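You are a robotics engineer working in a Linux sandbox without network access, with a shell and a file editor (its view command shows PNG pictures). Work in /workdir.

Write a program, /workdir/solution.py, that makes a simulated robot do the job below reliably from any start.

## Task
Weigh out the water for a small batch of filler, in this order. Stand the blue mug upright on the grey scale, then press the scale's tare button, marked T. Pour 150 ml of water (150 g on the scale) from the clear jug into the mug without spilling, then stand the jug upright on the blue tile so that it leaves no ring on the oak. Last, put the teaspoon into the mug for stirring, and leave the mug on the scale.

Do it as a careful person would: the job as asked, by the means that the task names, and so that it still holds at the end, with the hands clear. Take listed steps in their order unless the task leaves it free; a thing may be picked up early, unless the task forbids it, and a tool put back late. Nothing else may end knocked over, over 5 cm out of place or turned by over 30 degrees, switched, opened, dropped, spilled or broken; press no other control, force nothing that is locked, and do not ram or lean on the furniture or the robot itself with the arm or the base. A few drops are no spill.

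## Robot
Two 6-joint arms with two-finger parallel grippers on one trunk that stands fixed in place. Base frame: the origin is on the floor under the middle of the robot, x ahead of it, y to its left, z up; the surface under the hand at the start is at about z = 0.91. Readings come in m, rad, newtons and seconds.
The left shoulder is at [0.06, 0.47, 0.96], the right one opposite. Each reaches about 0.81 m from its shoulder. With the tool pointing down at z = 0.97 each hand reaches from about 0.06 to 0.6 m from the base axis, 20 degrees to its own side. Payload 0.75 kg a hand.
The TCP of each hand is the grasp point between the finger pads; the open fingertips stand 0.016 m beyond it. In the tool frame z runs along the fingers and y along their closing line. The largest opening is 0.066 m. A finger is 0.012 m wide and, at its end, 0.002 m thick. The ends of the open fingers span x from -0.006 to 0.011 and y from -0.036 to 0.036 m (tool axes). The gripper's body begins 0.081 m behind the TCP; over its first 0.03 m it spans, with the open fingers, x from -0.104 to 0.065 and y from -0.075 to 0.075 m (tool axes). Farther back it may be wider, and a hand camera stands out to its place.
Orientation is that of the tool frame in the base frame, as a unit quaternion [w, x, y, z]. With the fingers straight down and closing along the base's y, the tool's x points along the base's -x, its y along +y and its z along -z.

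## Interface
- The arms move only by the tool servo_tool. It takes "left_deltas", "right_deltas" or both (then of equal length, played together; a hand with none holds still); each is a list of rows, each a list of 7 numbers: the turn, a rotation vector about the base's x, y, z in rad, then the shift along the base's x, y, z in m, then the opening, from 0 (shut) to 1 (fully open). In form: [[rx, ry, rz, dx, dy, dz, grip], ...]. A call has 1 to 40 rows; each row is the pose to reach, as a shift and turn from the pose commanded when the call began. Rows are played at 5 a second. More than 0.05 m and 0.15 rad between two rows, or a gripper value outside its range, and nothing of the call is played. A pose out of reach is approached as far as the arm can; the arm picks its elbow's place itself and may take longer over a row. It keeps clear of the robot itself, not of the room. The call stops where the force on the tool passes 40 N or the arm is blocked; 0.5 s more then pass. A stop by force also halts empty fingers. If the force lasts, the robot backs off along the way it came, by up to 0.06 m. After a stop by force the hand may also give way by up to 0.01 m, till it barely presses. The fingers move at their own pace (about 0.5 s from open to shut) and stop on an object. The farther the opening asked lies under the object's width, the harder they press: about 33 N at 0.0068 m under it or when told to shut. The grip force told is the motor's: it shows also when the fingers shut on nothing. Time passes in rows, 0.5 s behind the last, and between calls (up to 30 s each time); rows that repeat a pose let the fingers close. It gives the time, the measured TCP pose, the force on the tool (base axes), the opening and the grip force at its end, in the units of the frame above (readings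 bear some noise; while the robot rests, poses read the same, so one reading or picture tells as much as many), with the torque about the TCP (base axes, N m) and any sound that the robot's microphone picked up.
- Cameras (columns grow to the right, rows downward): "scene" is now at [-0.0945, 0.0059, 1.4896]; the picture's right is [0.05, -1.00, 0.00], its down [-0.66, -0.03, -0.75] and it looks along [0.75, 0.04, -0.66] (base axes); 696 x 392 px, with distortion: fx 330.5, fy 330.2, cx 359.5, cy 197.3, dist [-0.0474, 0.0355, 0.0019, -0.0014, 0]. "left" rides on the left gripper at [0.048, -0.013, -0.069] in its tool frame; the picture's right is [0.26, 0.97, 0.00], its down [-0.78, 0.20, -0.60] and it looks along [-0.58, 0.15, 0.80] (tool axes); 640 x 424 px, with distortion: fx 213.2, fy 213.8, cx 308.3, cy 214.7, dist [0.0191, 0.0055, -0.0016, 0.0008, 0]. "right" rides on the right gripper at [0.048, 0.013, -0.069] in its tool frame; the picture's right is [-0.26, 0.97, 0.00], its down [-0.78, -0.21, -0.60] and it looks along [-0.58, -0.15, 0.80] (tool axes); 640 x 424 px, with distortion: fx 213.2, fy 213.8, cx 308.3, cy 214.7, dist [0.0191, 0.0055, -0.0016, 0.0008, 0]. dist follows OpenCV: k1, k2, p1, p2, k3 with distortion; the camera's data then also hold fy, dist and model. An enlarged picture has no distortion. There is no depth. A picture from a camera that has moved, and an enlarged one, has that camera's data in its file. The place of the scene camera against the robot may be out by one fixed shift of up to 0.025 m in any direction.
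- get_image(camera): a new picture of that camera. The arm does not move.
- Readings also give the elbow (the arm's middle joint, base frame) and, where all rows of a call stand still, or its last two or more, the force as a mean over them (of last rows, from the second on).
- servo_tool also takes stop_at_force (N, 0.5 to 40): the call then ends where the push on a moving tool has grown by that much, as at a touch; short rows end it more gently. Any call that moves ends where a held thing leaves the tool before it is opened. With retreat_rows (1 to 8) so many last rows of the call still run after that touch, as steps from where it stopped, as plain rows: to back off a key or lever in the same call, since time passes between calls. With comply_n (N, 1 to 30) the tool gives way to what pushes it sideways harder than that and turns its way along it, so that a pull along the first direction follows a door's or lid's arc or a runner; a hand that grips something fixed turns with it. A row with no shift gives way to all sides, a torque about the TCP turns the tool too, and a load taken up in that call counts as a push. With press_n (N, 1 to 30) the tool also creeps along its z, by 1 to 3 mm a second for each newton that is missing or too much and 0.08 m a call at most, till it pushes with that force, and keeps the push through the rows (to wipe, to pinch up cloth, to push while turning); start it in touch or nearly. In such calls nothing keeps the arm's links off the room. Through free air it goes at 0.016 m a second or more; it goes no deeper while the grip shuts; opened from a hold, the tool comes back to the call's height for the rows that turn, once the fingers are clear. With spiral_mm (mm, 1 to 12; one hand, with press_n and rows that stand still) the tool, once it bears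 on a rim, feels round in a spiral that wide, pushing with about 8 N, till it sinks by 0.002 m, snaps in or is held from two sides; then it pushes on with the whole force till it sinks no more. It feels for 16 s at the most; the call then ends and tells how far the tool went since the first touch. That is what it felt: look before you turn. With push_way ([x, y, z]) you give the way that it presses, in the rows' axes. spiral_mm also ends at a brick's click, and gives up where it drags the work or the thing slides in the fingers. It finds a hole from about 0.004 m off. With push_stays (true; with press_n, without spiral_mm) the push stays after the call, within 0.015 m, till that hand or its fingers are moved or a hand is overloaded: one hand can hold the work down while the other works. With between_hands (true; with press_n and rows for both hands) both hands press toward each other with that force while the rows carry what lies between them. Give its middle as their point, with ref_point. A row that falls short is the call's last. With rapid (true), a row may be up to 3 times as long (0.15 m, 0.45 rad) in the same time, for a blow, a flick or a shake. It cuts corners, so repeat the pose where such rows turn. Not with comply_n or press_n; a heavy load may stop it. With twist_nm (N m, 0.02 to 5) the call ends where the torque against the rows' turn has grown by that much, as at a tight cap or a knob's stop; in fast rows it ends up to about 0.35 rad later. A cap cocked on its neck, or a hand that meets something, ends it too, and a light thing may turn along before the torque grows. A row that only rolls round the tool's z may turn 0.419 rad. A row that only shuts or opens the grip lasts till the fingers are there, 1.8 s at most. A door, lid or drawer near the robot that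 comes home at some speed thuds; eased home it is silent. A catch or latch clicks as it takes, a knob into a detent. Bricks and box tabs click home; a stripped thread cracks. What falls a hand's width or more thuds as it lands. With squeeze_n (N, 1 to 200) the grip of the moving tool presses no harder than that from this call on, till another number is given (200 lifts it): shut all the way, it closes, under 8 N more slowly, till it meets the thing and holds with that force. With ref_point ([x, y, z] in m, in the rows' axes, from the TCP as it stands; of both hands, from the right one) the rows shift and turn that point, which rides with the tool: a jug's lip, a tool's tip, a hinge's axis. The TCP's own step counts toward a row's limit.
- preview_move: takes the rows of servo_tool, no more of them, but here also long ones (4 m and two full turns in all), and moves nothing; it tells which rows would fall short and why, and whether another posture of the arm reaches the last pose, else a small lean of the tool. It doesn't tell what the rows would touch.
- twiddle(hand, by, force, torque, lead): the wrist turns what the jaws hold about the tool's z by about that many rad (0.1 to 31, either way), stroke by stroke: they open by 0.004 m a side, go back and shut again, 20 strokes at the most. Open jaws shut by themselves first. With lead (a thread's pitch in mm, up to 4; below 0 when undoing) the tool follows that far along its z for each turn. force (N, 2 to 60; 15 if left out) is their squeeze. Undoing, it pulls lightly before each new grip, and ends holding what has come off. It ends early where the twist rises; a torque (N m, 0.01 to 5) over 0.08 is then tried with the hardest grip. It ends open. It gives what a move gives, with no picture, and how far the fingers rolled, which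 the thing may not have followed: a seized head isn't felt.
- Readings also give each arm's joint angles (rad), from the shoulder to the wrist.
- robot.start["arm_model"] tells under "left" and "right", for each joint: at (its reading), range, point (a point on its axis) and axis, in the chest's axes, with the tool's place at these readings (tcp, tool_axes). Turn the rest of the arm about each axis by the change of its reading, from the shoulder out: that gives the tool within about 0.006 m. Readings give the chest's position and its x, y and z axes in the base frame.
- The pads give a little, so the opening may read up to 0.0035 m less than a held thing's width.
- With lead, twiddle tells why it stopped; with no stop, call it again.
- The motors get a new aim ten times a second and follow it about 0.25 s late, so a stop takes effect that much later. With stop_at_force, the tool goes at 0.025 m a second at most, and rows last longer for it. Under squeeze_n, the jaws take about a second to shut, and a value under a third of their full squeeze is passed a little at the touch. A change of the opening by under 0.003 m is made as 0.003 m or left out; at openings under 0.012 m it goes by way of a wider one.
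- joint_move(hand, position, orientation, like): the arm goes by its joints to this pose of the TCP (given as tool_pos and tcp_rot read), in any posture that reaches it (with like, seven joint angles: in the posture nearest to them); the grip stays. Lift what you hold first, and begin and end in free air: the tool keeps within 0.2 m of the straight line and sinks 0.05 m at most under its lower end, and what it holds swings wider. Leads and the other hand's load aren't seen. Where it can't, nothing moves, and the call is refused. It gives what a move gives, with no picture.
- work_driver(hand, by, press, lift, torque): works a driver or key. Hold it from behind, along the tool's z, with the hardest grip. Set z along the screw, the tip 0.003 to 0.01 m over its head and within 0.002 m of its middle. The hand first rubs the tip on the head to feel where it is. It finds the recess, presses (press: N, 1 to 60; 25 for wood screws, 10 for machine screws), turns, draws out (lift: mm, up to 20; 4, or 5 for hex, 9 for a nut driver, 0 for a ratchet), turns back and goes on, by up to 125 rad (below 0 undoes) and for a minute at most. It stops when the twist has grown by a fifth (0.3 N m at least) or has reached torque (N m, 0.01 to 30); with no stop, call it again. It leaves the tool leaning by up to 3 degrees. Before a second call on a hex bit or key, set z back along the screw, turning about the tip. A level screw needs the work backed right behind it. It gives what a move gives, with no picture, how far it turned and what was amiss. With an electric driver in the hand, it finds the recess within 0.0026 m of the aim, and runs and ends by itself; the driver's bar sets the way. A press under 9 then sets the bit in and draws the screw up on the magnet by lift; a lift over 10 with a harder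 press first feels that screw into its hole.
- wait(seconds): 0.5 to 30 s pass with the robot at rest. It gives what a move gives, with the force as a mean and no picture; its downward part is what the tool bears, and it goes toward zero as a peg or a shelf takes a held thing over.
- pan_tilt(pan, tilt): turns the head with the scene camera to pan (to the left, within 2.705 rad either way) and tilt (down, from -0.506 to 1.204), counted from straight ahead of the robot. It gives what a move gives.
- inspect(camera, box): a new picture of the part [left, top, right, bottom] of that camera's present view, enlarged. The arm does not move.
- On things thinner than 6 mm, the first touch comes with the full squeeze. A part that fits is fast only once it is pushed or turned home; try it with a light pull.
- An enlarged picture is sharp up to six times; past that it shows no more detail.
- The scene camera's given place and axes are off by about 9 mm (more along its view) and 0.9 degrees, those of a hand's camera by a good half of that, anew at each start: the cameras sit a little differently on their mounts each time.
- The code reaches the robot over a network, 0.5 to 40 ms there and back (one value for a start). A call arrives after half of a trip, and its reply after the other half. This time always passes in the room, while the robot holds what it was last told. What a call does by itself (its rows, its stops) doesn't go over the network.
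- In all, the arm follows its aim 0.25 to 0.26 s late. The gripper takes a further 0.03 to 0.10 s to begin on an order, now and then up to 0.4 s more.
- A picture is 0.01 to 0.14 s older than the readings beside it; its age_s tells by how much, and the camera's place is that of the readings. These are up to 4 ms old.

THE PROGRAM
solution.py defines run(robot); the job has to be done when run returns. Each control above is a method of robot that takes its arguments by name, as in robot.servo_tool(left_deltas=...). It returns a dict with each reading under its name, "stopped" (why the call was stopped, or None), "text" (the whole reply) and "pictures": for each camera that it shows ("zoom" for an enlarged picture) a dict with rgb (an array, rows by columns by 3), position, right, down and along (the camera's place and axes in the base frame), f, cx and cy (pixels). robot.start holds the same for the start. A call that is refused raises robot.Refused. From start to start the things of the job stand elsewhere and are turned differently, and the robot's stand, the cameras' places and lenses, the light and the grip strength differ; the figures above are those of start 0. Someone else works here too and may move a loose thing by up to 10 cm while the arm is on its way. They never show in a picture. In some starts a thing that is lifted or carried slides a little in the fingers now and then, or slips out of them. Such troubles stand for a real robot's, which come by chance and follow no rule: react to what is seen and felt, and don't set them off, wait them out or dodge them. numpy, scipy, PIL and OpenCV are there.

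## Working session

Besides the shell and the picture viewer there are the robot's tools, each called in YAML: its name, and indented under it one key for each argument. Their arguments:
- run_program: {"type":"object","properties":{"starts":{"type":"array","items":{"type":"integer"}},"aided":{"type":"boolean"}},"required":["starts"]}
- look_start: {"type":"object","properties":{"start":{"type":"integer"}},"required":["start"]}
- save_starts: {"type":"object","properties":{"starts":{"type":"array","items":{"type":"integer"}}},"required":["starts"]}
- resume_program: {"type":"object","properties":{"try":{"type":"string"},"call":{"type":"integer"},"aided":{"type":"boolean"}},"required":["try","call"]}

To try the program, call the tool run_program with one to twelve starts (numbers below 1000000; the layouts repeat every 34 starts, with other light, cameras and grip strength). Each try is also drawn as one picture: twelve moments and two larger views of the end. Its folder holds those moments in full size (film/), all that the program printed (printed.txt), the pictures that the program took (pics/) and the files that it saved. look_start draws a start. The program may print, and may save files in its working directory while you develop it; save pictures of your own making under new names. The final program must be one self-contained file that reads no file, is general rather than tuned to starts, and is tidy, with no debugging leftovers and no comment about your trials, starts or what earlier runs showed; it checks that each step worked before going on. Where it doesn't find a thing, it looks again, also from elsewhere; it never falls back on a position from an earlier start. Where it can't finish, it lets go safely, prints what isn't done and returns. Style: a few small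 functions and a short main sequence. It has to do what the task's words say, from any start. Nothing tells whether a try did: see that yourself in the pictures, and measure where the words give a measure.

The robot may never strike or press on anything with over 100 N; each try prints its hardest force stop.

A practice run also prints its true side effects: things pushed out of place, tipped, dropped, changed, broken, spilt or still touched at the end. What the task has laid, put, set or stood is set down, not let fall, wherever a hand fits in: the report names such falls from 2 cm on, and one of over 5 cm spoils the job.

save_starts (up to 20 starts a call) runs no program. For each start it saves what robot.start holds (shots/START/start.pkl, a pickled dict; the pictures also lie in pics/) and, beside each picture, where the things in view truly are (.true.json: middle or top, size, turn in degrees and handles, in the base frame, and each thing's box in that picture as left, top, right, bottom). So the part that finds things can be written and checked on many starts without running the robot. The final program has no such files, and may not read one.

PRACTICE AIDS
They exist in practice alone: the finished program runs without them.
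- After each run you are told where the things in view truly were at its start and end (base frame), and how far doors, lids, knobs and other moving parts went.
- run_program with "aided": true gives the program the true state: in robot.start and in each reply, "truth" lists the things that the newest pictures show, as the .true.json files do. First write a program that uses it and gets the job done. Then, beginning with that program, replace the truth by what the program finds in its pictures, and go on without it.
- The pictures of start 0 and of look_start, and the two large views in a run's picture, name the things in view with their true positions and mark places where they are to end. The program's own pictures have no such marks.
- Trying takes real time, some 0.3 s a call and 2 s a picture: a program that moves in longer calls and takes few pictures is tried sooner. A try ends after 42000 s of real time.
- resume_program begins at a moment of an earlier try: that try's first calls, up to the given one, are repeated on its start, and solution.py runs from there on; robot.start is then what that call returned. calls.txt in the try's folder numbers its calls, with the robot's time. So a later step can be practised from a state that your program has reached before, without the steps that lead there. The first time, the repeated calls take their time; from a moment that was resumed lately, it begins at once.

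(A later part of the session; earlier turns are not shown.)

run_program:
  starts: [216,217,218,219,220,221,222,223,224,225,226,227]

```text
start 216: the program ran to its end; ended at 298 s after 298 calls; force stops 0; side effects: none; picture: runs/069_start216/film.png
truly, at the start (base frame, m): mug middle [0.544, -0.248, 0.957], turned -139.0 degrees; batch scale middle [0.584, -0.027, 0.919], turned 163.0 degrees; gauging jug middle [0.403, 0.348, 0.97], turned 134.0 degrees; navy wall tile middle [0.756, 0.264, 0.914], turned 1.0 degrees; teaspoon middle [0.411, -0.065, 0.917], turned 118.0 degrees
truly, at the end (base frame, m): mug middle [0.565, -0.052, 0.975], turned -137.0 degrees; batch scale middle [0.584, -0.027, 0.919], turned 163.0 degrees; batch scale tare button middle [0.557, 0.071, 0.929], slid to -0.0 (shut 0.0, open 0.002); gauging jug middle [0.745, 0.283, 0.978], turned 117.0 degrees; navy wall tile middle [0.756, 0.264, 0.914], turned 1.0 degrees; teaspoon middle [0.598, -0.032, 0.998], turned -171.0 degrees
truly, parts that move: batch scale tare button slides from 0 (shut) to 2 (open) mm: -0 at the start, -0 to 2 on the way, -0 at the end
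Done, with 149 g of water in the mug.

start 217: the program ran to its end; ended at 388 s after 376 calls; force stops 4, the hardest at 40 N; side effects: none; picture: runs/069_start217/film.png
truly, at the start (base frame, m): mug middle [0.615, -0.343, 0.957], turned 26.0 degrees; batch scale middle [0.544, -0.098, 0.919], turned 6.0 degrees; batch scale tare button middle [0.607, -0.178, 0.929], slid to -0.0 (shut 0.0, open 0.002); gauging jug middle [0.513, 0.166, 0.97], turned -31.0 degrees; navy wall tile middle [0.681, 0.158, 0.914], turned -180.0 degrees; teaspoon middle [0.389, -0.174, 0.917], turned 112.0 degrees
truly, at the end (base frame, m): mug middle [0.56, -0.076, 0.975], turned -5.0 degrees; batch scale middle [0.544, -0.098, 0.919], turned 6.0 degrees; batch scale tare button middle [0.607, -0.178, 0.929], slid to -0.0 (shut 0.0, open 0.002); gauging jug middle [0.671, 0.182, 0.978], turned 110.0 degrees; navy wall tile middle [0.681, 0.158, 0.914], turned -180.0 degrees; teaspoon middle [0.564, -0.07, 0.999], turned -157.0 degrees
truly, parts that move: batch scale tare button slides from 0 (shut) to 2 (open) mm: -0 at the start, -0 to 2 on the way, -0 at the end
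Done, with 151 g of water in the mug.

start 218: the program ran to its end; ended at 473 s after 460 calls; force stops 0; side effects: spilled 15 ml or g; something was spilt; picture: runs/069_start218/film.png
truly, at the start (base frame, m): mug middle [0.375, -0.242, 0.957], turned -115.0 degrees; batch scale middle [0.526, -0.039, 0.919], turned 8.0 degrees; batch scale tare button middle [0.592, -0.117, 0.929], slid to -0.0 (shut 0.0, open 0.002); gauging jug middle [0.313, 0.162, 0.97], turned 150.0 degrees; navy wall tile middle [0.611, 0.272, 0.914], turned 88.0 degrees; teaspoon middle [0.383, -0.076, 0.917], turned -96.0 degrees
truly, at the end (base frame, m): mug middle [0.51, -0.033, 0.975], turned -156.0 degrees; batch scale middle [0.526, -0.039, 0.919], turned 8.0 degrees; batch scale tare button middle [0.592, -0.117, 0.929], slid to -0.0 (shut 0.0, open 0.002); gauging jug middle [0.601, 0.291, 0.978], turned 113.0 degrees; navy wall tile middle [0.611, 0.272, 0.914], turned 87.0 degrees; teaspoon middle [0.517, -0.006, 0.998], turned -56.0 degrees
truly, parts that move: batch scale tare button slides from 0 (shut) to 2 (open) mm: -0 at the start, -0 to 2 on the way, -0 at the end
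Trying to pour the water: the left hand bears on something.
Trying to pour the water: the jug has slipped out of the left hand.
Trying to pour the water: the jug has slid in the left hand.
Done, with 149 g of water in the mug.

start 219: the program ran to its end; ended at 391 s after 375 calls; force stops 0; side effects: none; picture: runs/069_start219/film.png
truly, at the start (base frame, m): mug middle [0.462, -0.336, 0.957], turned 90.0 degrees; batch scale middle [0.438, -0.09, 0.919], turned 6.0 degrees; batch scale tare button middle [0.501, -0.17, 0.929], slid to -0.0 (shut 0.0, open 0.002); gauging jug middle [0.353, 0.131, 0.97], turned -51.0 degrees; navy wall tile middle [0.642, 0.173, 0.914], turned 152.0 degrees; teaspoon middle [0.289, -0.157, 0.917], turned 87.0 degrees; filler powder pot middle [0.653, -0.2, 0.965], turned 90.0 degrees
truly, at the end (base frame, m): mug middle [0.426, -0.063, 0.975], turned 123.0 degrees; batch scale middle [0.438, -0.09, 0.919], turned 6.0 degrees; batch scale tare button middle [0.501, -0.17, 0.929], slid to -0.0 (shut 0.0, open 0.002); gauging jug middle [0.637, 0.152, 0.978], turned -102.0 degrees; navy wall tile middle [0.642, 0.173, 0.914], turned 152.0 degrees; teaspoon middle [0.458, -0.07, 0.999], turned -161.0 degrees
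truly, parts that move: batch scale tare button slides from 0 (shut) to 2 (open) mm: -0 at the start, -0 to 2 on the way, -0 at the end
Done, with 148 g of water in the mug.

start 220: the program ran to its end; ended at 301 s after 313 calls; force stops 0; side effects: none; picture: runs/069_start220/film.png
truly, at the start (base frame, m): mug middle [0.532, -0.305, 0.957], turned -45.0 degrees; batch scale middle [0.535, -0.021, 0.919], turned -88.0 degrees; batch scale tare button middle [0.451, -0.079, 0.929], slid to -0.0 (shut 0.0, open 0.002); gauging jug middle [0.411, 0.179, 0.97], turned -168.0 degrees; navy wall tile middle [0.607, 0.211, 0.914], turned 71.0 degrees; teaspoon middle [0.364, -0.222, 0.917], turned 73.0 degrees
truly, at the end (base frame, m): mug middle [0.543, -0.041, 0.975], turned -31.0 degrees; batch scale middle [0.535, -0.021, 0.919], turned -88.0 degrees; batch scale tare button middle [0.451, -0.079, 0.929], slid to -0.0 (shut 0.0, open 0.002); gauging jug middle [0.587, 0.205, 0.978], turned -164.0 degrees; navy wall tile middle [0.607, 0.211, 0.914], turned 71.0 degrees; teaspoon middle [0.55, -0.018, 1.001], turned -149.0 degrees
truly, parts that move: batch scale tare button slides from 0 (shut) to 2 (open) mm: -0 at the start, -0 to 2 on the way, -0 at the end
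Trying to stand the mug on the scale: the handle of the mug points elsewhere.
Done, with 149 g of water in the mug.

start 221: the program ran to its end; ended at 402 s after 357 calls; force stops 0; side effects: none; picture: runs/069_start221/film.png
truly, at the start (base frame, m): mug middle [0.672, -0.342, 0.957], turned 56.0 degrees; batch scale middle [0.615, -0.1, 0.919], turned -90.0 degrees; gauging jug middle [0.432, 0.082, 0.97], turned -165.0 degrees; navy wall tile middle [0.755, 0.182, 0.914], turned 162.0 degrees; teaspoon middle [0.445, -0.257, 0.917], turned -100.0 degrees
truly, at the end (base frame, m): mug middle [0.569, -0.061, 0.975], turned -165.0 degrees; batch scale middle [0.615, -0.1, 0.919], turned -90.0 degrees; batch scale tare button middle [0.529, -0.155, 0.929], slid to -0.0 (shut 0.0, open 0.002); gauging jug middle [0.743, 0.2, 0.978], turned 112.0 degrees; navy wall tile middle [0.755, 0.182, 0.914], turned 162.0 degrees; teaspoon middle [0.6, -0.042, 0.998], turned -116.0 degrees
truly, parts that move: batch scale tare button slides from 0 (shut) to 2 (open) mm: -0 at the start, -0 to 2 on the way, -0 at the end
Done, with 151 g of water in the mug.

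start 222: the program ran to its end; ended at 448 s after 424 calls; force stops 0; side effects: none; picture: runs/069_start222/film.png
truly, at the start (base frame, m): mug middle [0.593, -0.295, 0.957], turned 135.0 degrees; batch scale middle [0.64, 0.052, 0.919], turned -20.0 degrees; gauging jug middle [0.441, 0.298, 0.97], turned 83.0 degrees; navy wall tile middle [0.752, 0.325, 0.914], turned 23.0 degrees; teaspoon middle [0.416, 0.1, 0.917], turned 56.0 degrees
truly, at the end (base frame, m): mug middle [0.575, 0.03, 0.975], turned -155.0 degrees; batch scale middle [0.64, 0.052, 0.919], turned -20.0 degrees; batch scale tare button middle [0.662, -0.048, 0.929], slid to -0.0 (shut 0.0, open 0.002); gauging jug middle [0.745, 0.343, 0.978], turned 113.0 degrees; navy wall tile middle [0.752, 0.325, 0.914], turned 23.0 degrees; teaspoon middle [0.614, 0.029, 1.0], turned 167.0 degrees
truly, parts that move: batch scale tare button slides from 0 (shut) to 2 (open) mm: -0 at the start, -0 to 2 on the way, -0 at the end
Trying to pour the water: the jug has slid in the left hand.
Trying to pour the water: the jug has slid in the left hand.
Trying to put the teaspoon into the mug: the spoon has slipped out of the left hand.
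Done, with 149 g of water in the mug.

start 223: the program ran to its end; ended at 426 s after 233 calls; force stops 0; side effects: none; picture: runs/069_start223/film.png
truly, at the start (base frame, m): mug middle [0.448, -0.417, 0.957], turned 116.0 degrees; batch scale middle [0.537, -0.168, 0.919], turned -104.0 degrees; batch scale tare button middle [0.44, -0.201, 0.929], slid to -0.0 (shut 0.0, open 0.002); gauging jug middle [0.377, 0.064, 0.97], turned -9.0 degrees; navy wall tile middle [0.644, 0.009, 0.914], turned -8.0 degrees; teaspoon middle [0.332, -0.351, 0.917], turned 100.0 degrees
truly, at the end (base frame, m): mug middle [0.512, -0.105, 0.975], turned 121.0 degrees; batch scale middle [0.537, -0.168, 0.919], turned -104.0 degrees; batch scale tare button middle [0.44, -0.201, 0.929], slid to -0.0 (shut 0.0, open 0.002); gauging jug middle [0.377, 0.064, 0.97], turned -9.0 degrees; navy wall tile middle [0.644, 0.009, 0.914], turned -8.0 degrees; teaspoon middle [0.332, -0.351, 0.917], turned 100.0 degrees
truly, parts that move: batch scale tare button slides from 0 (shut) to 2 (open) mm: -0 at the start, -0 to 2 on the way, -0 at the end
Trying to pour the water: the handle of the jug points elsewhere.
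Trying to pour the water: the handle of the jug points elsewhere.
Trying to pour the water: the handle of the jug points elsewhere.
Trying to pour the water: the handle of the jug points elsewhere.
Trying to pour the water: the handle of the jug points elsewhere.
Trying to pour the water: the handle of the jug points elsewhere.
Trying to pour the water: the handle of the jug points elsewhere.
Trying to pour the water: the handle of the jug points elsewhere.
Not done: pour the water; stand the jug on the tile; put the teaspoon into the mug

start 224: the program ran to its end; ended at 396 s after 366 calls; force stops 0; side effects: none; picture: runs/069_start224/film.png
truly, at the start (base frame, m): mug middle [0.609, -0.025, 0.957], turned 97.0 degrees; batch scale middle [0.53, 0.238, 0.919], turned -90.0 degrees; batch scale tare button middle [0.444, 0.183, 0.929], slid to -0.0 (shut 0.0, open 0.002); gauging jug middle [0.412, 0.406, 0.97], turned -169.0 degrees; navy wall tile middle [0.687, 0.379, 0.914], turned -178.0 degrees; teaspoon middle [0.338, 0.127, 0.917], turned 74.0 degrees
truly, at the end (base frame, m): mug middle [0.531, 0.226, 0.975], turned -136.0 degrees; batch scale middle [0.53, 0.238, 0.919], turned -90.0 degrees; batch scale tare button middle [0.444, 0.183, 0.929], slid to -0.0 (shut 0.0, open 0.002); gauging jug middle [0.663, 0.372, 0.978], turned -168.0 degrees; navy wall tile middle [0.687, 0.379, 0.914], turned -178.0 degrees; teaspoon middle [0.567, 0.239, 1.0], turned 175.0 degrees
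truly, parts that move: batch scale tare button slides from 0 (shut) to 2 (open) mm: -0 at the start, -0 to 2 on the way, -0 at the end
Trying to put the teaspoon into the mug: the spoon has slipped out of the left hand.
Done, with 150 g of water in the mug.

start 225: the program ran to its end; ended at 468 s after 401 calls; force stops 0; side effects: none; picture: runs/069_start225/film.png
truly, at the start (base frame, m): mug middle [0.681, -0.199, 0.957], turned -19.0 degrees; batch scale middle [0.533, 0.094, 0.919], turned 136.0 degrees; batch scale tare button middle [0.552, 0.194, 0.929], slid to -0.0 (shut 0.0, open 0.002); gauging jug middle [0.507, 0.351, 0.97], turned -7.0 degrees; navy wall tile middle [0.679, 0.329, 0.914], turned 80.0 degrees; teaspoon middle [0.341, 0.142, 0.917], turned 107.0 degrees
truly, at the end (base frame, m): mug middle [0.515, 0.07, 0.975], turned -133.0 degrees; batch scale middle [0.533, 0.094, 0.919], turned 136.0 degrees; batch scale tare button middle [0.552, 0.194, 0.929], slid to -0.0 (shut 0.0, open 0.002); gauging jug middle [0.667, 0.348, 0.978], turned 113.0 degrees; navy wall tile middle [0.679, 0.329, 0.914], turned 80.0 degrees; teaspoon middle [0.539, 0.062, 1.0], turned 113.0 degrees
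truly, parts that move: batch scale tare button slides from 0 (shut) to 2 (open) mm: -0 at the start, -0 to 2 on the way, -0 at the end
Trying to stand the mug on the scale: the handle of the mug points elsewhere.
Done, with 150 g of water in the mug.

start 226: the program ran to its end; ended at 371 s after 351 calls; force stops 0; side effects: none; picture: runs/069_start226/film.png
truly, at the start (base frame, m): mug middle [0.599, -0.356, 0.957], turned -53.0 degrees; batch scale middle [0.527, -0.042, 0.919], turned -159.0 degrees; batch scale tare button middle [0.445, 0.019, 0.929], slid to -0.0 (shut 0.0, open 0.002); gauging jug middle [0.434, 0.191, 0.97], turned 141.0 degrees; navy wall tile middle [0.608, 0.258, 0.914], turned -73.0 degrees; teaspoon middle [0.344, -0.053, 0.917], turned 82.0 degrees
truly, at the end (base frame, m): mug middle [0.537, -0.069, 0.975], turned -44.0 degrees; batch scale middle [0.527, -0.042, 0.919], turned -159.0 degrees; batch scale tare button middle [0.445, 0.019, 0.929], slid to -0.0 (shut 0.0, open 0.002); gauging jug middle [0.586, 0.251, 0.978], turned -166.0 degrees; navy wall tile middle [0.608, 0.258, 0.914], turned -73.0 degrees; teaspoon middle [0.534, -0.036, 0.999], turned -113.0 degrees
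truly, parts that move: batch scale tare button slides from 0 (shut) to 2 (open) mm: -0 at the start, -0 to 2 on the way, -0 at the end
Trying to put the teaspoon into the mug: the spoon is not in the mug.
Trying to put the teaspoon into the mug: there is no way to take the spoon.
Trying to put the teaspoon into the mug: there is no way to take the spoon.
Trying to put the teaspoon into the mug: there is no way to take the spoon.
Trying to put the teaspoon into the mug: there is no way to take the spoon.
Trying to put the teaspoon into the mug: there is no way to take the spoon.
Trying to put the teaspoon into the mug: there is no way to take the spoon.
Trying to put the teaspoon into the mug: there is no way to take the spoon.
Not done: put the teaspoon into the mug

start 227: the program ran to its end; ended at 311 s after 289 calls; force stops 0; side effects: none; picture: runs/069_start227/film.png
truly, at the start (base frame, m): mug middle [0.596, -0.382, 0.957], turned -95.0 degrees; batch scale middle [0.619, -0.05, 0.919], turned -90.0 degrees; batch scale tare button middle [0.533, -0.105, 0.929], slid to -0.0 (shut 0.0, open 0.002); gauging jug middle [0.578, 0.179, 0.97], turned 86.0 degrees; navy wall tile middle [0.722, 0.228, 0.914], turned 7.0 degrees; teaspoon middle [0.357, -0.077, 0.917], turned -147.0 degrees
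truly, at the end (base frame, m): mug middle [0.587, -0.027, 0.975], turned -124.0 degrees; batch scale middle [0.619, -0.05, 0.919], turned -90.0 degrees; batch scale tare button middle [0.533, -0.105, 0.929], slid to -0.0 (shut 0.0, open 0.002); gauging jug middle [0.723, 0.25, 0.978], turned 111.0 degrees; navy wall tile middle [0.722, 0.228, 0.914], turned 7.0 degrees; teaspoon middle [0.62, -0.005, 1.0], turned -168.0 degrees
truly, parts that move: batch scale tare button slides from 0 (shut) to 2 (open) mm: -0 at the start, -0 to 2 on the way, -0 at the end
Done, with 151 g of water in the mug.
```

```bash
cd /workdir; cp solution.py dev/sol_v069.py; awk '$1>=95 && $1<=330' runs/069_start218/calls.txt | awk '{printf "%s:%s:%s ",$1,$2,substr($4,1,3)}'; echo; ls runs/069_start218/pics | grep png | awk -F_ '$1>100 && $1<330' | tr '\n' ' ' | sed 's/.png//g'
```

```text
95:117.6:ser 96:118.3:ser 97:119.0:ser 98:119.7:ser 99:120.5:ser 100:121.2:ser 101:121.9:ser 102:123.8:ser 103:131.0:ser 104:131.0:ins 105:131.0:ins 106:131.2:ins 107:147.4:ser 108:147.5:ins 109:147.5:get 110:150.3:ser 111:151.0:ser 112:151.7:ser 113:152.4:ser 114:153.2:ser 115:153.2:ins 116:153.2:get 117:155.3:ser 118:156.0:ser 119:156.7:ser 120:156.7:ins 121:156.8:get 122:158.6:ser 123:159.8:ser 124:159.8:get 125:160.3:ins 126:162.9:ser 127:164.0:ser 128:165.1:ser 129:166.3:ser 130:167.2:ser 131:167.9:ser 132:167.9:get 133:168.4:ins 134:170.7:ser 135:171.4:ser 136:172.1:ser 137:172.8:ser 138:173.6:ser 139:174.3:ser 140:175.0:ser 141:175.0:get 142:175.6:ins 143:177.9:ser 144:178.8:ser 145:179.5:ser 146:180.2:ser 147:180.2:get 148:180.8:ins 149:183.3:ser 150:184.4:ser 151:185.6:ser 152:187.8:ser 153:194.5:ser 154:195.7:ser 155:195.7:ins 156:196.1:ins 157:196.2:ins 158:196.3:ins 159:196.4:ins 160:196.6:ins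 161:196.7:ins 162:196.8:ins 163:212.9:ser 164:213.8:ser 165:213.8:ins 166:213.8:get 167:216.8:ser 168:217.6:ser 169:217.6:ins 170:217.6:get 171:219.7:ser 172:220.5:ser 173:220.5:ins 174:220.5:get 175:222.2:ser 176:223.3:ser 177:223.3:get 178:223.9:ins 179:226.4:ser 180:227.5:ser 181:228.7:ser 182:229.4:ser 183:229.4:get 184:230.0:ins 185:232.1:ser 186:232.8:ser 187:233.6:ser 188:234.3:ser 189:235.0:ser 190:235.7:ser 191:236.9:ser 192:239.1:ser 193:245.4:ser 194:245.4:ins 195:245.6:ins 196:253.9:ser 197:254.0:ins 198:254.0:get 199:256.8:ser 200:257.5:ser 201:258.2:ser 202:258.9:ser 203:258.9:ins 204:259.0:get 205:260.9:ser 206:261.6:ser 207:261.6:ins 208:261.7:get 209:263.1:ser 210:264.2:ser 211:265.0:ser 212:265.0:get 213:265.5:ins 214:266.8:ins 215:268.4:ser 216:269.5:ser 217:270.6:ser 218:271.7:ser 219:272.6:ser 220:273.4:ser 221:273.5:ins 222:273.5:get 223:273.8:get 224:274.0:ins 225:275.0:get 226:275.2:ins 227:277.5:ser 228:278.6:ser 229:279.8:ser 230:280.9:ser 231:281.8:ser 232:282.5:ser 233:282.5:get 234:282.9:ins 235:285.1:ser 236:285.8:ser 237:286.5:ser 238:287.2:ser 239:287.9:ser 240:288.7:ser 241:289.9:ser 242:292.0:ser 243:300.6:ser 244:301.9:ser 245:303.0:ser 246:303.0:ins 247:303.4:ins 248:303.6:ins 249:303.6:ins 250:303.7:ins 251:303.9:ins 252:304.0:ins 253:304.1:ins 254:304.3:ins 255:312.6:ser 256:312.6:ins 257:312.6:get 258:315.2:ser 259:315.9:ser 260:316.7:ser 261:317.4:ser 262:317.4:ins 263:317.4:get 264:319.3:ser 265:320.0:ser 266:320.9:ser 267:321.6:ser 268:322.4:ser 269:323.1:ser 270:323.1:ins 271:323.1:get 272:324.7:ser 273:325.8:ser 274:326.5:ser 275:326.5:get 276:326.9:ins 277:327.9:ins 278:329.6:ser 279:330.7:ser 280:331.9:ser 281:333.0:ser 282:333.9:ser 283:334.6:ser 284:335.3:ser 285:335.4:ins 286:335.4:get 287:335.7:get 288:335.9:ins 289:338.1:ser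 290:339.2:ser 291:340.3:ser 292:341.4:ser 293:342.3:ser 294:343.1:ser 295:343.1:ins 296:343.1:get 297:343.4:ins 298:345.3:ser 299:346.1:ser 300:346.1:ins 301:346.8:ser 302:346.8:ins 303:347.6:ser 304:347.6:ins 305:348.3:ser 306:348.3:ins 307:349.1:ser 308:349.1:ins 309:349.8:ser 310:349.8:ins 311:350.6:ser 312:350.6:ins 313:351.3:ser 314:351.3:ins 315:352.1:ser 316:352.1:ins 317:352.8:ser 318:352.8:ins 319:353.5:ser 320:353.6:ins 321:354.3:ser 322:354.3:ins 323:355.0:ser 324:355.1:ins 325:355.8:ser 326:355.8:ins 327:356.5:ser 328:356.5:ins 329:357.3:ser 330:357.3:ins 
106_zoom 107_right 121_zoom 122_zoom 123_zoom 126_zoom 127_left 133_zoom 134_left 139_zoom 140_left 143_left 144_zoom 152_left 153_zoom 162_left 163_zoom 168_left 169_zoom 178_zoom 179_zoom 180_zoom 181_zoom 182_zoom 183_zoom 184_zoom 185_zoom 189_zoom 190_left 193_zoom 194_left 197_zoom 198_left 201_left 202_zoom 208_left 209_zoom 220_zoom 221_zoom 224_zoom 225_left 230_zoom 231_left 234_zoom 235_left 239_left 240_zoom 241_zoom 249_zoom 250_left 251_left 252_zoom 253_left 254_zoom 262_left 263_zoom 276_zoom 277_zoom 278_zoom 279_zoom 280_zoom 281_zoom 282_zoom 283_zoom 284_zoom 286_zoom 287_left 293_zoom 294_left 301_zoom 302_left 306_left 307_zoom 308_zoom 317_zoom 318_left 319_left 320_zoom 327_zoom 328_left 329_zoom 
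```

View /workdir/runs/069_start218/film.png

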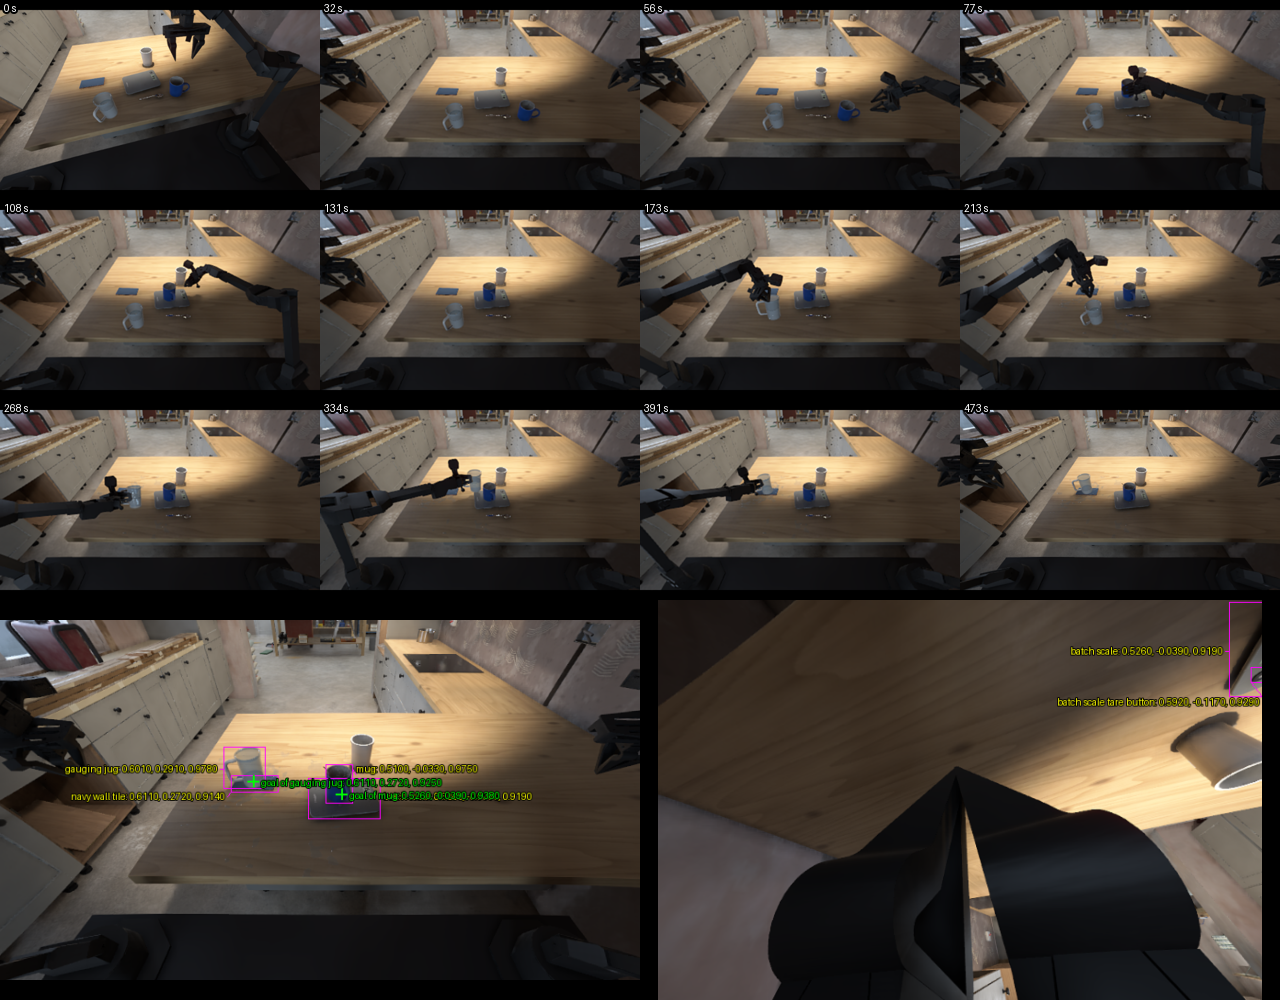

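```bash
cd /workdir; ls; wc -l parts/*.py; ls runs | tail -20
```

```text
dev
parts
pics
runs
shots
solution.py
start0
  122 parts/p1.py
  219 parts/p2.py
  283 parts/p3.py
  190 parts/p4.py
  315 parts/p5.py
  279 parts/p6.py
  414 parts/p7.py
 1822 total
067_start210
067_start211
067_start212
067_start213
067_start214
067_start215
068_start208
068_start210
069_start216
069_start217
069_start218
069_start219
069_start220
069_start221
069_start222
069_start223
069_start224
069_start225
069_start226
069_start227
```

```bash
cd /workdir; cat parts/p1.py parts/p3.py
```

```text
"""Weigh out the water for a batch of filler.

The head camera maps the table, each hand's camera tells where that hand truly is in the map, and
every move is planned against the map. The pour is steered by reading the scale's display.
Poses are 4x4 matrices; a thing's frame stands at its foot, with x along its handle or length.
"""
import time
from collections import namedtuple
from contextlib import suppress
from functools import partial
from itertools import islice, product

import cv2
import numpy as np
from scipy.linalg import block_diag
from scipy.spatial.transform import Rotation

TARGET = 150  # grams of water
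TILT_STEP = 0.026  # rad by which the jug is tilted between two readings
EBB = 11  # grams a second that go on flowing while the jug is held still
AFTERFLOW = 6.5  # grams that arrive while it is tipped back
TABLE = 0.91
TURN = 2 * np.pi
RADIUS = dict(mug=0.039, jug=0.0425, cup=0.0435)
HEIGHT = dict(mug=0.095, jug=0.12, cup=0.113, scale=0.018, tile=0.01, spoon=0.014)
HALF = dict(scale=(0.085, 0.11), tile=(0.075, 0.0375), spoon=(0.07, 0.015))
BASE = dict(mug='scale', jug='tile', spoon='scale')
BUTTON = np.array([0.055, -0.086, 0.021])
DISPLAY = np.array([0.0, -0.085, 0.018])


class Trouble(Exception):
    """A step can't be finished."""


class Stopped(Trouble):
    """The robot has cut a move short."""


class Slid(Trouble):
    """The load has moved in the fingers."""


class NoWay(Trouble):
    """The arm lacks the room or the reach."""


# ------------------------------------------------------------------------------------- geometry

def rot(axis, angle):
    """The pose turned about x, y or z."""
    i, j = dict(x=(1, 2), y=(2, 0), z=(0, 1))[axis]
    pose = np.eye(4)
    pose[i, i] = pose[j, j] = np.cos(angle)
    pose[j, i], pose[i, j] = np.sin(angle), -np.sin(angle)
    return pose


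def shift(x=0.0, y=0.0, z=0.0):
    pose = np.eye(4)
    pose[:3, 3] = x, y, z
    return pose


def inv(pose):
    return np.linalg.inv(pose)


def flat(x, y, yaw, z=TABLE):
    return shift(x, y, z) @ rot('z', yaw)


def heading(vector):
    return np.arctan2(vector[1], vector[0])


def put(pose, points):
    return np.asarray(points) @ pose[:3, :3].T + pose[:3, 3]


def nudge(pose, step):
    """The pose shifted by step[:3] and turned about its own origin by step[3:], in base axes."""
    moved = shift(*(pose[:3, 3] + step[:3]))
    moved[:3, :3] = cv2.Rodrigues(np.array(step[3:6], float))[0] @ pose[:3, :3]
    return moved


def gap(start, end):
    """The step that nudges start into end."""
    turn = Rotation.from_matrix(end[:3, :3] @ start[:3, :3].T)
    return np.r_[end[:3, 3] - start[:3, 3], turn.as_rotvec()]


def size(vector):
    return np.linalg.norm(vector, axis=-1)


def arc(radius, z, count, first=0.0, last=TURN):
    angles = np.linspace(first, last, count)
    return np.c_[radius * np.cos(angles), radius * np.sin(angles), np.full(count, z)]


def grid(*axes):
    return np.array(list(product(*axes)), float)


def through(corners, step):
    """Evenly spaced points on the polyline through the corners."""
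    corners = np.asarray(corners, float)
    run = np.r_[0, np.cumsum(size(np.diff(corners, axis=0)))]
    marks = np.linspace(0, run[-1], max(2, round(run[-1] / step) + 1))
    return np.stack([np.interp(marks, run, column) for column in corners.T], 1)


def outline(length, width, corner, z, step):
    """A rectangle with rounded corners, counter-clockwise."""
    bends = [arc(corner, z, 5, k * TURN / 4, (k + 1) * TURN / 4)
             + [sx * (length / 2 - corner), sy * (width / 2 - corner), 0]
             for k, (sx, sy) in enumerate([(1, 1), (-1, 1), (-1, -1), (1, -1)])]
    return through(np.vstack(bends + [bends[0][:1]]), step)


# -------------------------------------------------------------------------------------- the map

BLUENESS = dict(mug=(1.6, 9), scale=(0.25, 1.0), jug=(0.52, 1.2), tile=(0.7, 1.8), cup=(0.1, 0.7))
WORKTOP = (0.2, -0.56), (0.92, 0.6)
OVER_MUG = np.vstack([arc(0.04, 0.095, 16), arc(0.075, 0.155, 16)])  # where a spoon may stick out of it


def hull_of(name, pose, more=0.004):
    """Points that enclose a thing."""
    if name in RADIUS:
        points = np.vstack([arc(RADIUS[name] + more, z, 16) for z in (0, HEIGHT[name] + more)])
    else:
        points = grid(*[(-k - more, k + more) for k in HALF[name]], (0, HEIGHT[name]))
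    return put(pose, points)


def cover(view, name, pose, sought):
    """Mask a thing and its handle, except that the tile shows well through the jug above the water."""
    view.hide(hull_of(name, pose @ (np.diag([1, 1, 0.66, 1]) if (name, sought) == ('jug', 'tile') else np.eye(4))))
    if name in HANDLE:
        view.hide_balls(np.c_[put(pose, HANDLE[name]), np.full(len(HANDLE[name]), 0.008)])


def lies_on(name, pose, points, inset=0.0):
    return (np.abs(put(inv(pose), points)[..., :2]) < np.array(HALF[name]) - inset).all(-1)


def without(things, *names):
    return {name: pose for name, pose in things.items() if name not in names}


def likeness(view, name):
    """For each pixel, from 0 to 1, how much it looks like the thing and not like oak."""
    if name == 'spoon':
        light = view.colour[..., 0]
        fine = np.abs(light - cv2.GaussianBlur(light, (0, 0), view.focal[0] / 300))
        return np.clip(cv2.GaussianBlur(fine, (0, 0), view.focal[0] / 500) / 0.08, 0, 1)
    blue = view.colour[..., 1] - view.oak
    low, high = BLUENESS[name]
    return np.clip(np.minimum((blue - low) / 0.3 + 0.5, (high - blue) / 0.3 + 0.5), 0, 1)


def scan(view, name, spots):
    """The few likeliest poses of a thing among these spots of the table, with their scores."""
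    image = (2 * likeness(view, name) - 1) * (view.mask == 0)
    inside, beside = patch_of(name)
    if len(spots):
        spots = spots[view.sample(image, view.project(spots + inside.mean(0) * [0, 0, 1]))[:, 0] > -0.2]
    if not len(spots):
        return []
    if name in RADIUS:
        yaws = heading((view.camera[:3, 3] - spots).T)[None]
    else:
        yaws = np.arange(0, TURN if name == 'spoon' else np.pi, 0.09)[:, None].repeat(len(spots), 1)
    weights = np.r_[np.full(len(inside), 0.5 / len(inside)), np.full(len(beside), -0.5 / len(beside))]
    turned = (np.vstack([inside, beside]) @ Rotation.from_rotvec(row[:, None] * [0, 0, -1]).as_matrix() for row in yaws)
    votes = (view.sample(image, view.project(spots[:, None] + points)) * weights for points in turned)
    if name == 'tile':
        # Most of it may be hidden, so bare oak round a guess counts for nothing.
        votes = (np.minimum(2 * vote * (weights > 0), 4 * vote) for vote in votes)
    scores = np.array([vote.sum(1) for vote in votes])
    found, floor = [], max(0.2, scores.max() - 0.2)
    while scores.max() > floor and len(found) < 3:
        row, k = np.unravel_index(scores.argmax(), scores.shape)
        found.append((scores.max(), shift(*spots[k]) @ rot('z', yaws[row, k]) @ shift(-0.048 * (name == 'spoon'))))
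        scores[:, size(spots - spots[k]) < 0.06] = 0
    return found


def slide(view, name, pose):
    """Move a rough pose over the table to where its edges agree best with the picture."""
    steps = grid(np.arange(-18, 19), np.arange(-9, 10), *[[0]] * 4) * 0.0035
    poses = [pose @ rot('z', turn) for turn in ([0] if name in RADIUS else np.arange(-3, 4) * 0.045)]
    edges = np.vstack([edges_of(name, turned, view.camera, False) + steps[:, None] for turned in poses])
    row, k = divmod(view.agreement(*view.trace(edges), 2).argmax(), len(steps))
    return nudge(poses[row], steps[k])


def spin(views, name, pose, bonus=0.0):
    """Turn a pose on the spot until handle or display lies where the pictures show it; bonus favours staying."""
    poses = [pose @ rot('z', turn) for turn in np.arange(0, TURN, np.pi if name == 'scale' else 0.03)]
    count = 2 * len(HANDLE[name]) if name in HANDLE else sum(map(len, SCALE_FACE))
    guesses = [np.array([edges_of(name, turned, view.camera)[-count:] for turned in poses]) for view in views]
    scores = sum(view.agreement(*view.trace(edges), 1.2, 0.22) for view, edges in zip(views, guesses))
    scores[0] += bonus
    return poses[scores.argmax()]


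def refine(view, name, pose, spread, reaches, handle=True):
    """Fit a thing's pose, free within spread, to the picture. Gives it with the share of matching edges."""
    def model(x, _):
        return view.camera, edges_of(name, nudge(pose, x), view.camera, handle)

    step, share, *_ = fit_edges([view], model, np.array(spread) + 1e-6, reaches)
    return nudge(pose, step), share


def locate(view, name, pose, lift=0.0):
    """From a rough pose of a thing on the table to the exact one, with the share of matching edges."""
    spread, reaches = [0.02, 0.02, lift, 0, 0, 0.2], [10, 8, 6, 4, 3, 2] if lift else [4, 3, 2]
    fits = [refine(view, name, slide(view, name, pose @ rot('z', turn)), spread, reaches, False)
            for turn in ([0, np.pi] if name == 'scale' else [0])]
    pose, share = max(fits, key=lambda fit: fit[1])
    if name in ('scale', *HANDLE):
        pose, share = refine(view, name, spin([view], name, pose), spread, [3, 2, 2])
    return pose, share


def match(view, name, pose):
    """The share of a thing's edges that the picture shows at this pose; None if too few are in sight."""
    if view.shows(view.project(edges_of(name, pose, view.camera)[:, :3])).sum() < 30:
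        return None
    return refine(view, name, pose, [0.001] * 3 + [0, 0, 0.02], [3, 2])[1]


def strayed(view, name, pose, share):
    """True if the picture shows a thing a little way off, and clearly better than with this share at this pose."""
    found, better = locate(view, name, pose)
    return better > max(share + 0.12, 0.4) and size((found - pose)[:2, 3]) > 0.009


# The display's digits 0 to 9 and its g, as bitmaps of 26 rows by 16 columns.
GLYPHS = np.unpackbits(np.frombuffer(bytes.fromhex(
    '07e00ff81ffc1e3c3c1e3c1e3c1e3c1e3c1e3c1e3c1e3c1e3c1e3c1e3c1e3c1e1e3c1ffc0ff807f0000000000000000000000000'
    '03e00fe01fe03fe039e001e001e001e001e001e001e001e001e001e001e001e003e03ffe3fff3ffe000000000000000000000000'
    '07f01ffc1ffc3e3e3c1e181e001e003e007c00fc01f803f007c00f801f003e003e007ffe7fff7ffe000000000000000000000000'
    '0ff01ff83ffc7c3e783e001e003e003c03f803f003f801fc003e001e781e781e7e3e3ffe1ffc0ff0000000000000000000000000'
    '007c00fc01fc01fc03fc03fc073c0f3c0e3c1c3c3c3c383c787c7fff7fff7fff003c003c003c0038000000000000000000000000'
    '1ffc3ffe3ffe3e003c003c003c003ff83ffc3ffe3e3e001f001f000f001f7c1e3e3e3ffe1ffc07f0000000000000000000000000'
    '03f00ff81ffc1f3e3e1c3c003c003ce07ff87ffc7e3e7c1e7c1e3c1f3c1e3c1e1e3e1ffe0ffc07f0000000000000000000000000'
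    '3ffe7ffe3ffe001e001e003c0078007800f000f001e001e003c003c007c007800780078007800700000000000000000000000000'
    '07f01ffc3ffc3e3e3c1e3c1e3c1e3e3e0ffc0ff81ffc3e3e3c1e7c1f7c1f7c1f3c1e3ffe1ffc0ff8000000000000000000000000'
    '07f01ff81ffc3e3e3c1e7c1e7c1e7c1e3c1f3e3f3fff1fff0fde001e001e1c1e3e3c3ffc1ff80fe0000000000000000000000000'
    '000000000000000000001fce3ffe3e7e7c3e781e781e781e781e781e781e781e7c3e3ffe3ffe0f9e001e001e3c3e3ffc1ff80ff0'
), np.uint8)).reshape(11, 26, 16).astype(np.float32)


def display_corners(scale, more=0.0):
    return put(scale, DISPLAY + grid((-0.026 - more, 0.026 + more), (-0.008 - more, 0.008 + more), [0]))


def read_display(view, scale):
    """The share of the display's ink that the best reading explains, and that reading in grams."""
    grey, readings = cv2.GaussianBlur(view.rgb.mean(2, dtype=np.float32) + 1, (0, 0), 0.5), []
    glyphs = [cv2.GaussianBlur(glyph, (0, 0), 0.7, borderType=cv2.BORDER_CONSTANT) for glyph in GLYPHS]
    for count, cell in ((1, 0.000757), (2, 0.000757), (3, 0.000695)):
        spots = np.dstack(np.meshgrid(np.arange(104) - 51.5, 26.5 - np.arange(54), 0)) * cell + DISPLAY
        face = view.sample(grey, view.project(put(scale, spots)))
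        ink = 1 - face / cv2.morphologyEx(face, cv2.MORPH_CLOSE, np.ones((9, 9)))
        ink /= np.percentile(ink[14:-14, 14:-14], 96) + 1e-3
        gains = np.array([2 * cv2.matchTemplate(ink, glyph, cv2.TM_CCORR) - np.sum(glyph ** 2) for glyph in glyphs])
        first = 25 - 8 * count
        digits = np.array([gains[:10, :, first + 16 * k:][..., :29] for k in range(count)])
        gain = digits.max(1).sum(0) + gains[10, :, first + 16 * count + 9:][:, :29]
        row, column = np.unravel_index(gain.argmax(), gain.shape)
        share = gain.max() / (np.sum(ink[row:row + 26, column:column + 76] ** 2) + 1)
        readings.append((share, int(''.join(map(str, digits[:, :, row, column].argmax(1))))))
    return max(readings)


class Table:
    """The places of the things, as the head camera sees them, and the state of the work."""

    def __init__(self, robot):
        self.robot, self.things, self.views, self.arms = robot, {}, {}, []
        self.correction, self.wide, self.reply = np.eye(4), None, robot.start
        self.front, self.left = WORKTOP[0][0], WORKTOP[1][1]
        self.wet, self.grams, self.tile_tries, self.blind_spots, self.useless_holds = False, 0, 0, [], []

    def blind(self, camera):
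        """How often the display could not be read from about there."""
        return sum(size(spot - camera[:3, 3]) < 0.09 for spot in self.blind_spots)

    def face(self):
        self.robot.pan_tilt(pan=0.0, tilt=0.75)
        self.wide = View(self.robot.get_image(camera='scene')['pictures']['scene'])
        self.wide.camera = self.correction @ self.wide.camera
        self.wide.find_oak()

    def find_edges(self):
        """Note where the oak gives way to grey in front, where the table's side shows too, and on the left."""
        def blueness(xs, ys):
            spots = grid(xs, ys, [TABLE]).reshape(len(xs), -1, 3)
            return self.wide.sample(self.wide.colour, self.wide.project(spots))[..., 1] - self.wide.oak

        x, y = self.things['scale'][:2, 3]
        xs, ys = np.arange(0.15, x - 0.1, 0.005), np.arange(y + 0.15, 0.7, 0.005)
        grey = np.percentile(blueness(xs, np.arange(-0.4, 0.3, 0.01)), 25, axis=1) > 0.2
        self.front = xs[grey].max(initial=0.15) + 0.028
        xs = self.front + np.arange(0.35, 0.8, 0.01)
        steps = np.percentile(blueness(xs, ys + 0.008) - blueness(xs, ys - 0.008), 25, axis=0)
        self.left = ys[steps.argmax()] if steps.max() > 0.1 else ys[-1]

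    def bears(self, points, inset):
        """Which points lie over the table, at least this far from its edges."""
        return (points[..., 0] > self.front + inset) & (points[..., 1] < self.left - inset)

    def zoom(self, points, name=None, finest=950):
        """An enlarged picture of these points, in which all that may cover the named thing is masked."""
        view = View(self.robot.inspect(camera='scene', box=self.wide.box_round(points))['pictures']['zoom'], finest)
        view.camera, view.oak = self.correction @ view.camera, self.wide.oak
        for other, pose in without(self.things, name).items():
            if name and other in RADIUS and size(pose[:2, 3]) < size(points.mean(0)[:2]) + 0.1:
                cover(view, other, pose, name)
        if name == 'spoon':
            self.hide_lookalikes(view)
        for arm in self.arms:
            view.hide_balls(arm.balls())
            if name and arm.load not in (None, name):
                view.hide(hull_of(arm.load, arm.pose() @ arm.hold))
        return view

    def hide_lookalikes(self, view):
        """Mask the scale's rim and controls, which are as thin and shiny as the spoon."""
        marks = edges_of('scale', self.things['scale'], view.camera)[:, :3]
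        view.hide_balls(np.c_[marks, np.full(len(marks), 0.005)])
        view.hide(display_corners(self.things['scale']))

    def search(self, name, eye, anywhere=True):
        """Look for a thing anywhere or on its base, with the head or a hand as the eye; True if it was found."""
        overview = eye.zoom(grid(*zip(*WORKTOP), [TABLE]), name)
        spots = grid(*[np.arange(*span, 0.005 if name == 'spoon' else 0.008) for span in zip(*WORKTOP)], [TABLE])
        spots = spots[self.bears(spots, 0.015) & overview.shows(overview.project(spots + [0, 0, HEIGHT[name] / 2]))]
        rivals = {other: pose for other, pose in without(self.things, name).items()
                  if BASE.get(name) != other and BASE.get(other) != name}
        for other, pose in rivals.items():
            cover(overview, other, pose, name)
        if name == 'spoon' and self.wet:
            overview.hide(put(self.things['mug'], OVER_MUG))
        if BASE.get(name) in self.things:
            on_base = lies_on(BASE[name], self.things[BASE[name]], spots)
            spots = (spots + on_base[:, None] * [0, 0, HEIGHT[BASE[name]]])[on_base | anywhere]
        found = []
        for score, rough in scan(overview, name, spots):
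            view = eye.zoom(hull_of(name, rough, 0.05 if name in HANDLE else 0.02), name)
            pose, share = locate(view, name, rough, 0 if self.views else 0.03)
            clear = share > dict(cup=0.6, spoon=0.48).get(name, 0.36)
            free = clearance(np.c_[pose[None, :3, 3], 0.01], rivals) > 0 and self.bears(pose[:3, 3], 0.01)
            if clear and free and (anywhere or lies_on(BASE[name], self.things[BASE[name]], pose[:3, 3])):
                found.append((score + share, pose, view))
        if found:
            _, self.things[name], view = max(found, key=lambda entry: entry[0])
            if eye is self:
                self.views.setdefault(name, view)
        return bool(found)

    def update(self, name):
        """Find a thing again near where it was; True if it is there."""
        pose, margin = self.things[name], 0.05 if name in HANDLE else 0.02
        view = self.zoom(hull_of(name, pose, margin), name)
        if match(view, name, pose) is None:
            return True
        pose, share = refine(view, name, pose, [0.004, 0.004, 0, 0, 0, 0.04], [5, 3, 2, 2])
        elsewhere, better = locate(view, name, pose)
        change = gap(pose, elsewhere)
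        if better > max(share + (0.1 if size(change[:2]) > 0.003 else 0.05 + 0.04 * abs(change[5])), 0.36):
            pose, share = locate(self.zoom(hull_of(name, elsewhere, margin), name), name, elsewhere)
        if share > 0.36:
            self.things[name] = pose
        return share > 0.36

    def level(self):
        """Correct the head camera's height and tilt so that the things have their known sizes."""
        names = [name for name in self.views if name not in ('cup', 'spoon')]
        views, pivot = [self.views[name] for name in names], shift(0.55, 0, TABLE)
        lift = np.mean([self.things[name][2, 3] for name in names]) - TABLE

        def change(x):
            return nudge(pivot, np.r_[0, 0, x[0] - lift, x[1:3], 0]) @ inv(pivot)

        def placed(x, i):
            return shift(*x[3 + 3 * i:5 + 3 * i], -lift) @ self.things[names[i]] @ rot('z', x[5 + 3 * i])

        def model(x, i):
            camera = change(x) @ views[i].camera
            return camera, edges_of(names[i], placed(x, i), camera)

        x = fit_edges(views, model, [0.02, 0.015, 0.015] + [0.03, 0.03, 0.1] * len(names), [4, 3, 2, 2])[0]
        self.things.update({name: placed(x, i) for i, name in enumerate(names)})
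        self.correction = change(x) @ self.correction
        for view in views + [self.wide]:
            view.camera = change(x) @ view.camera
        self.find_edges()
```

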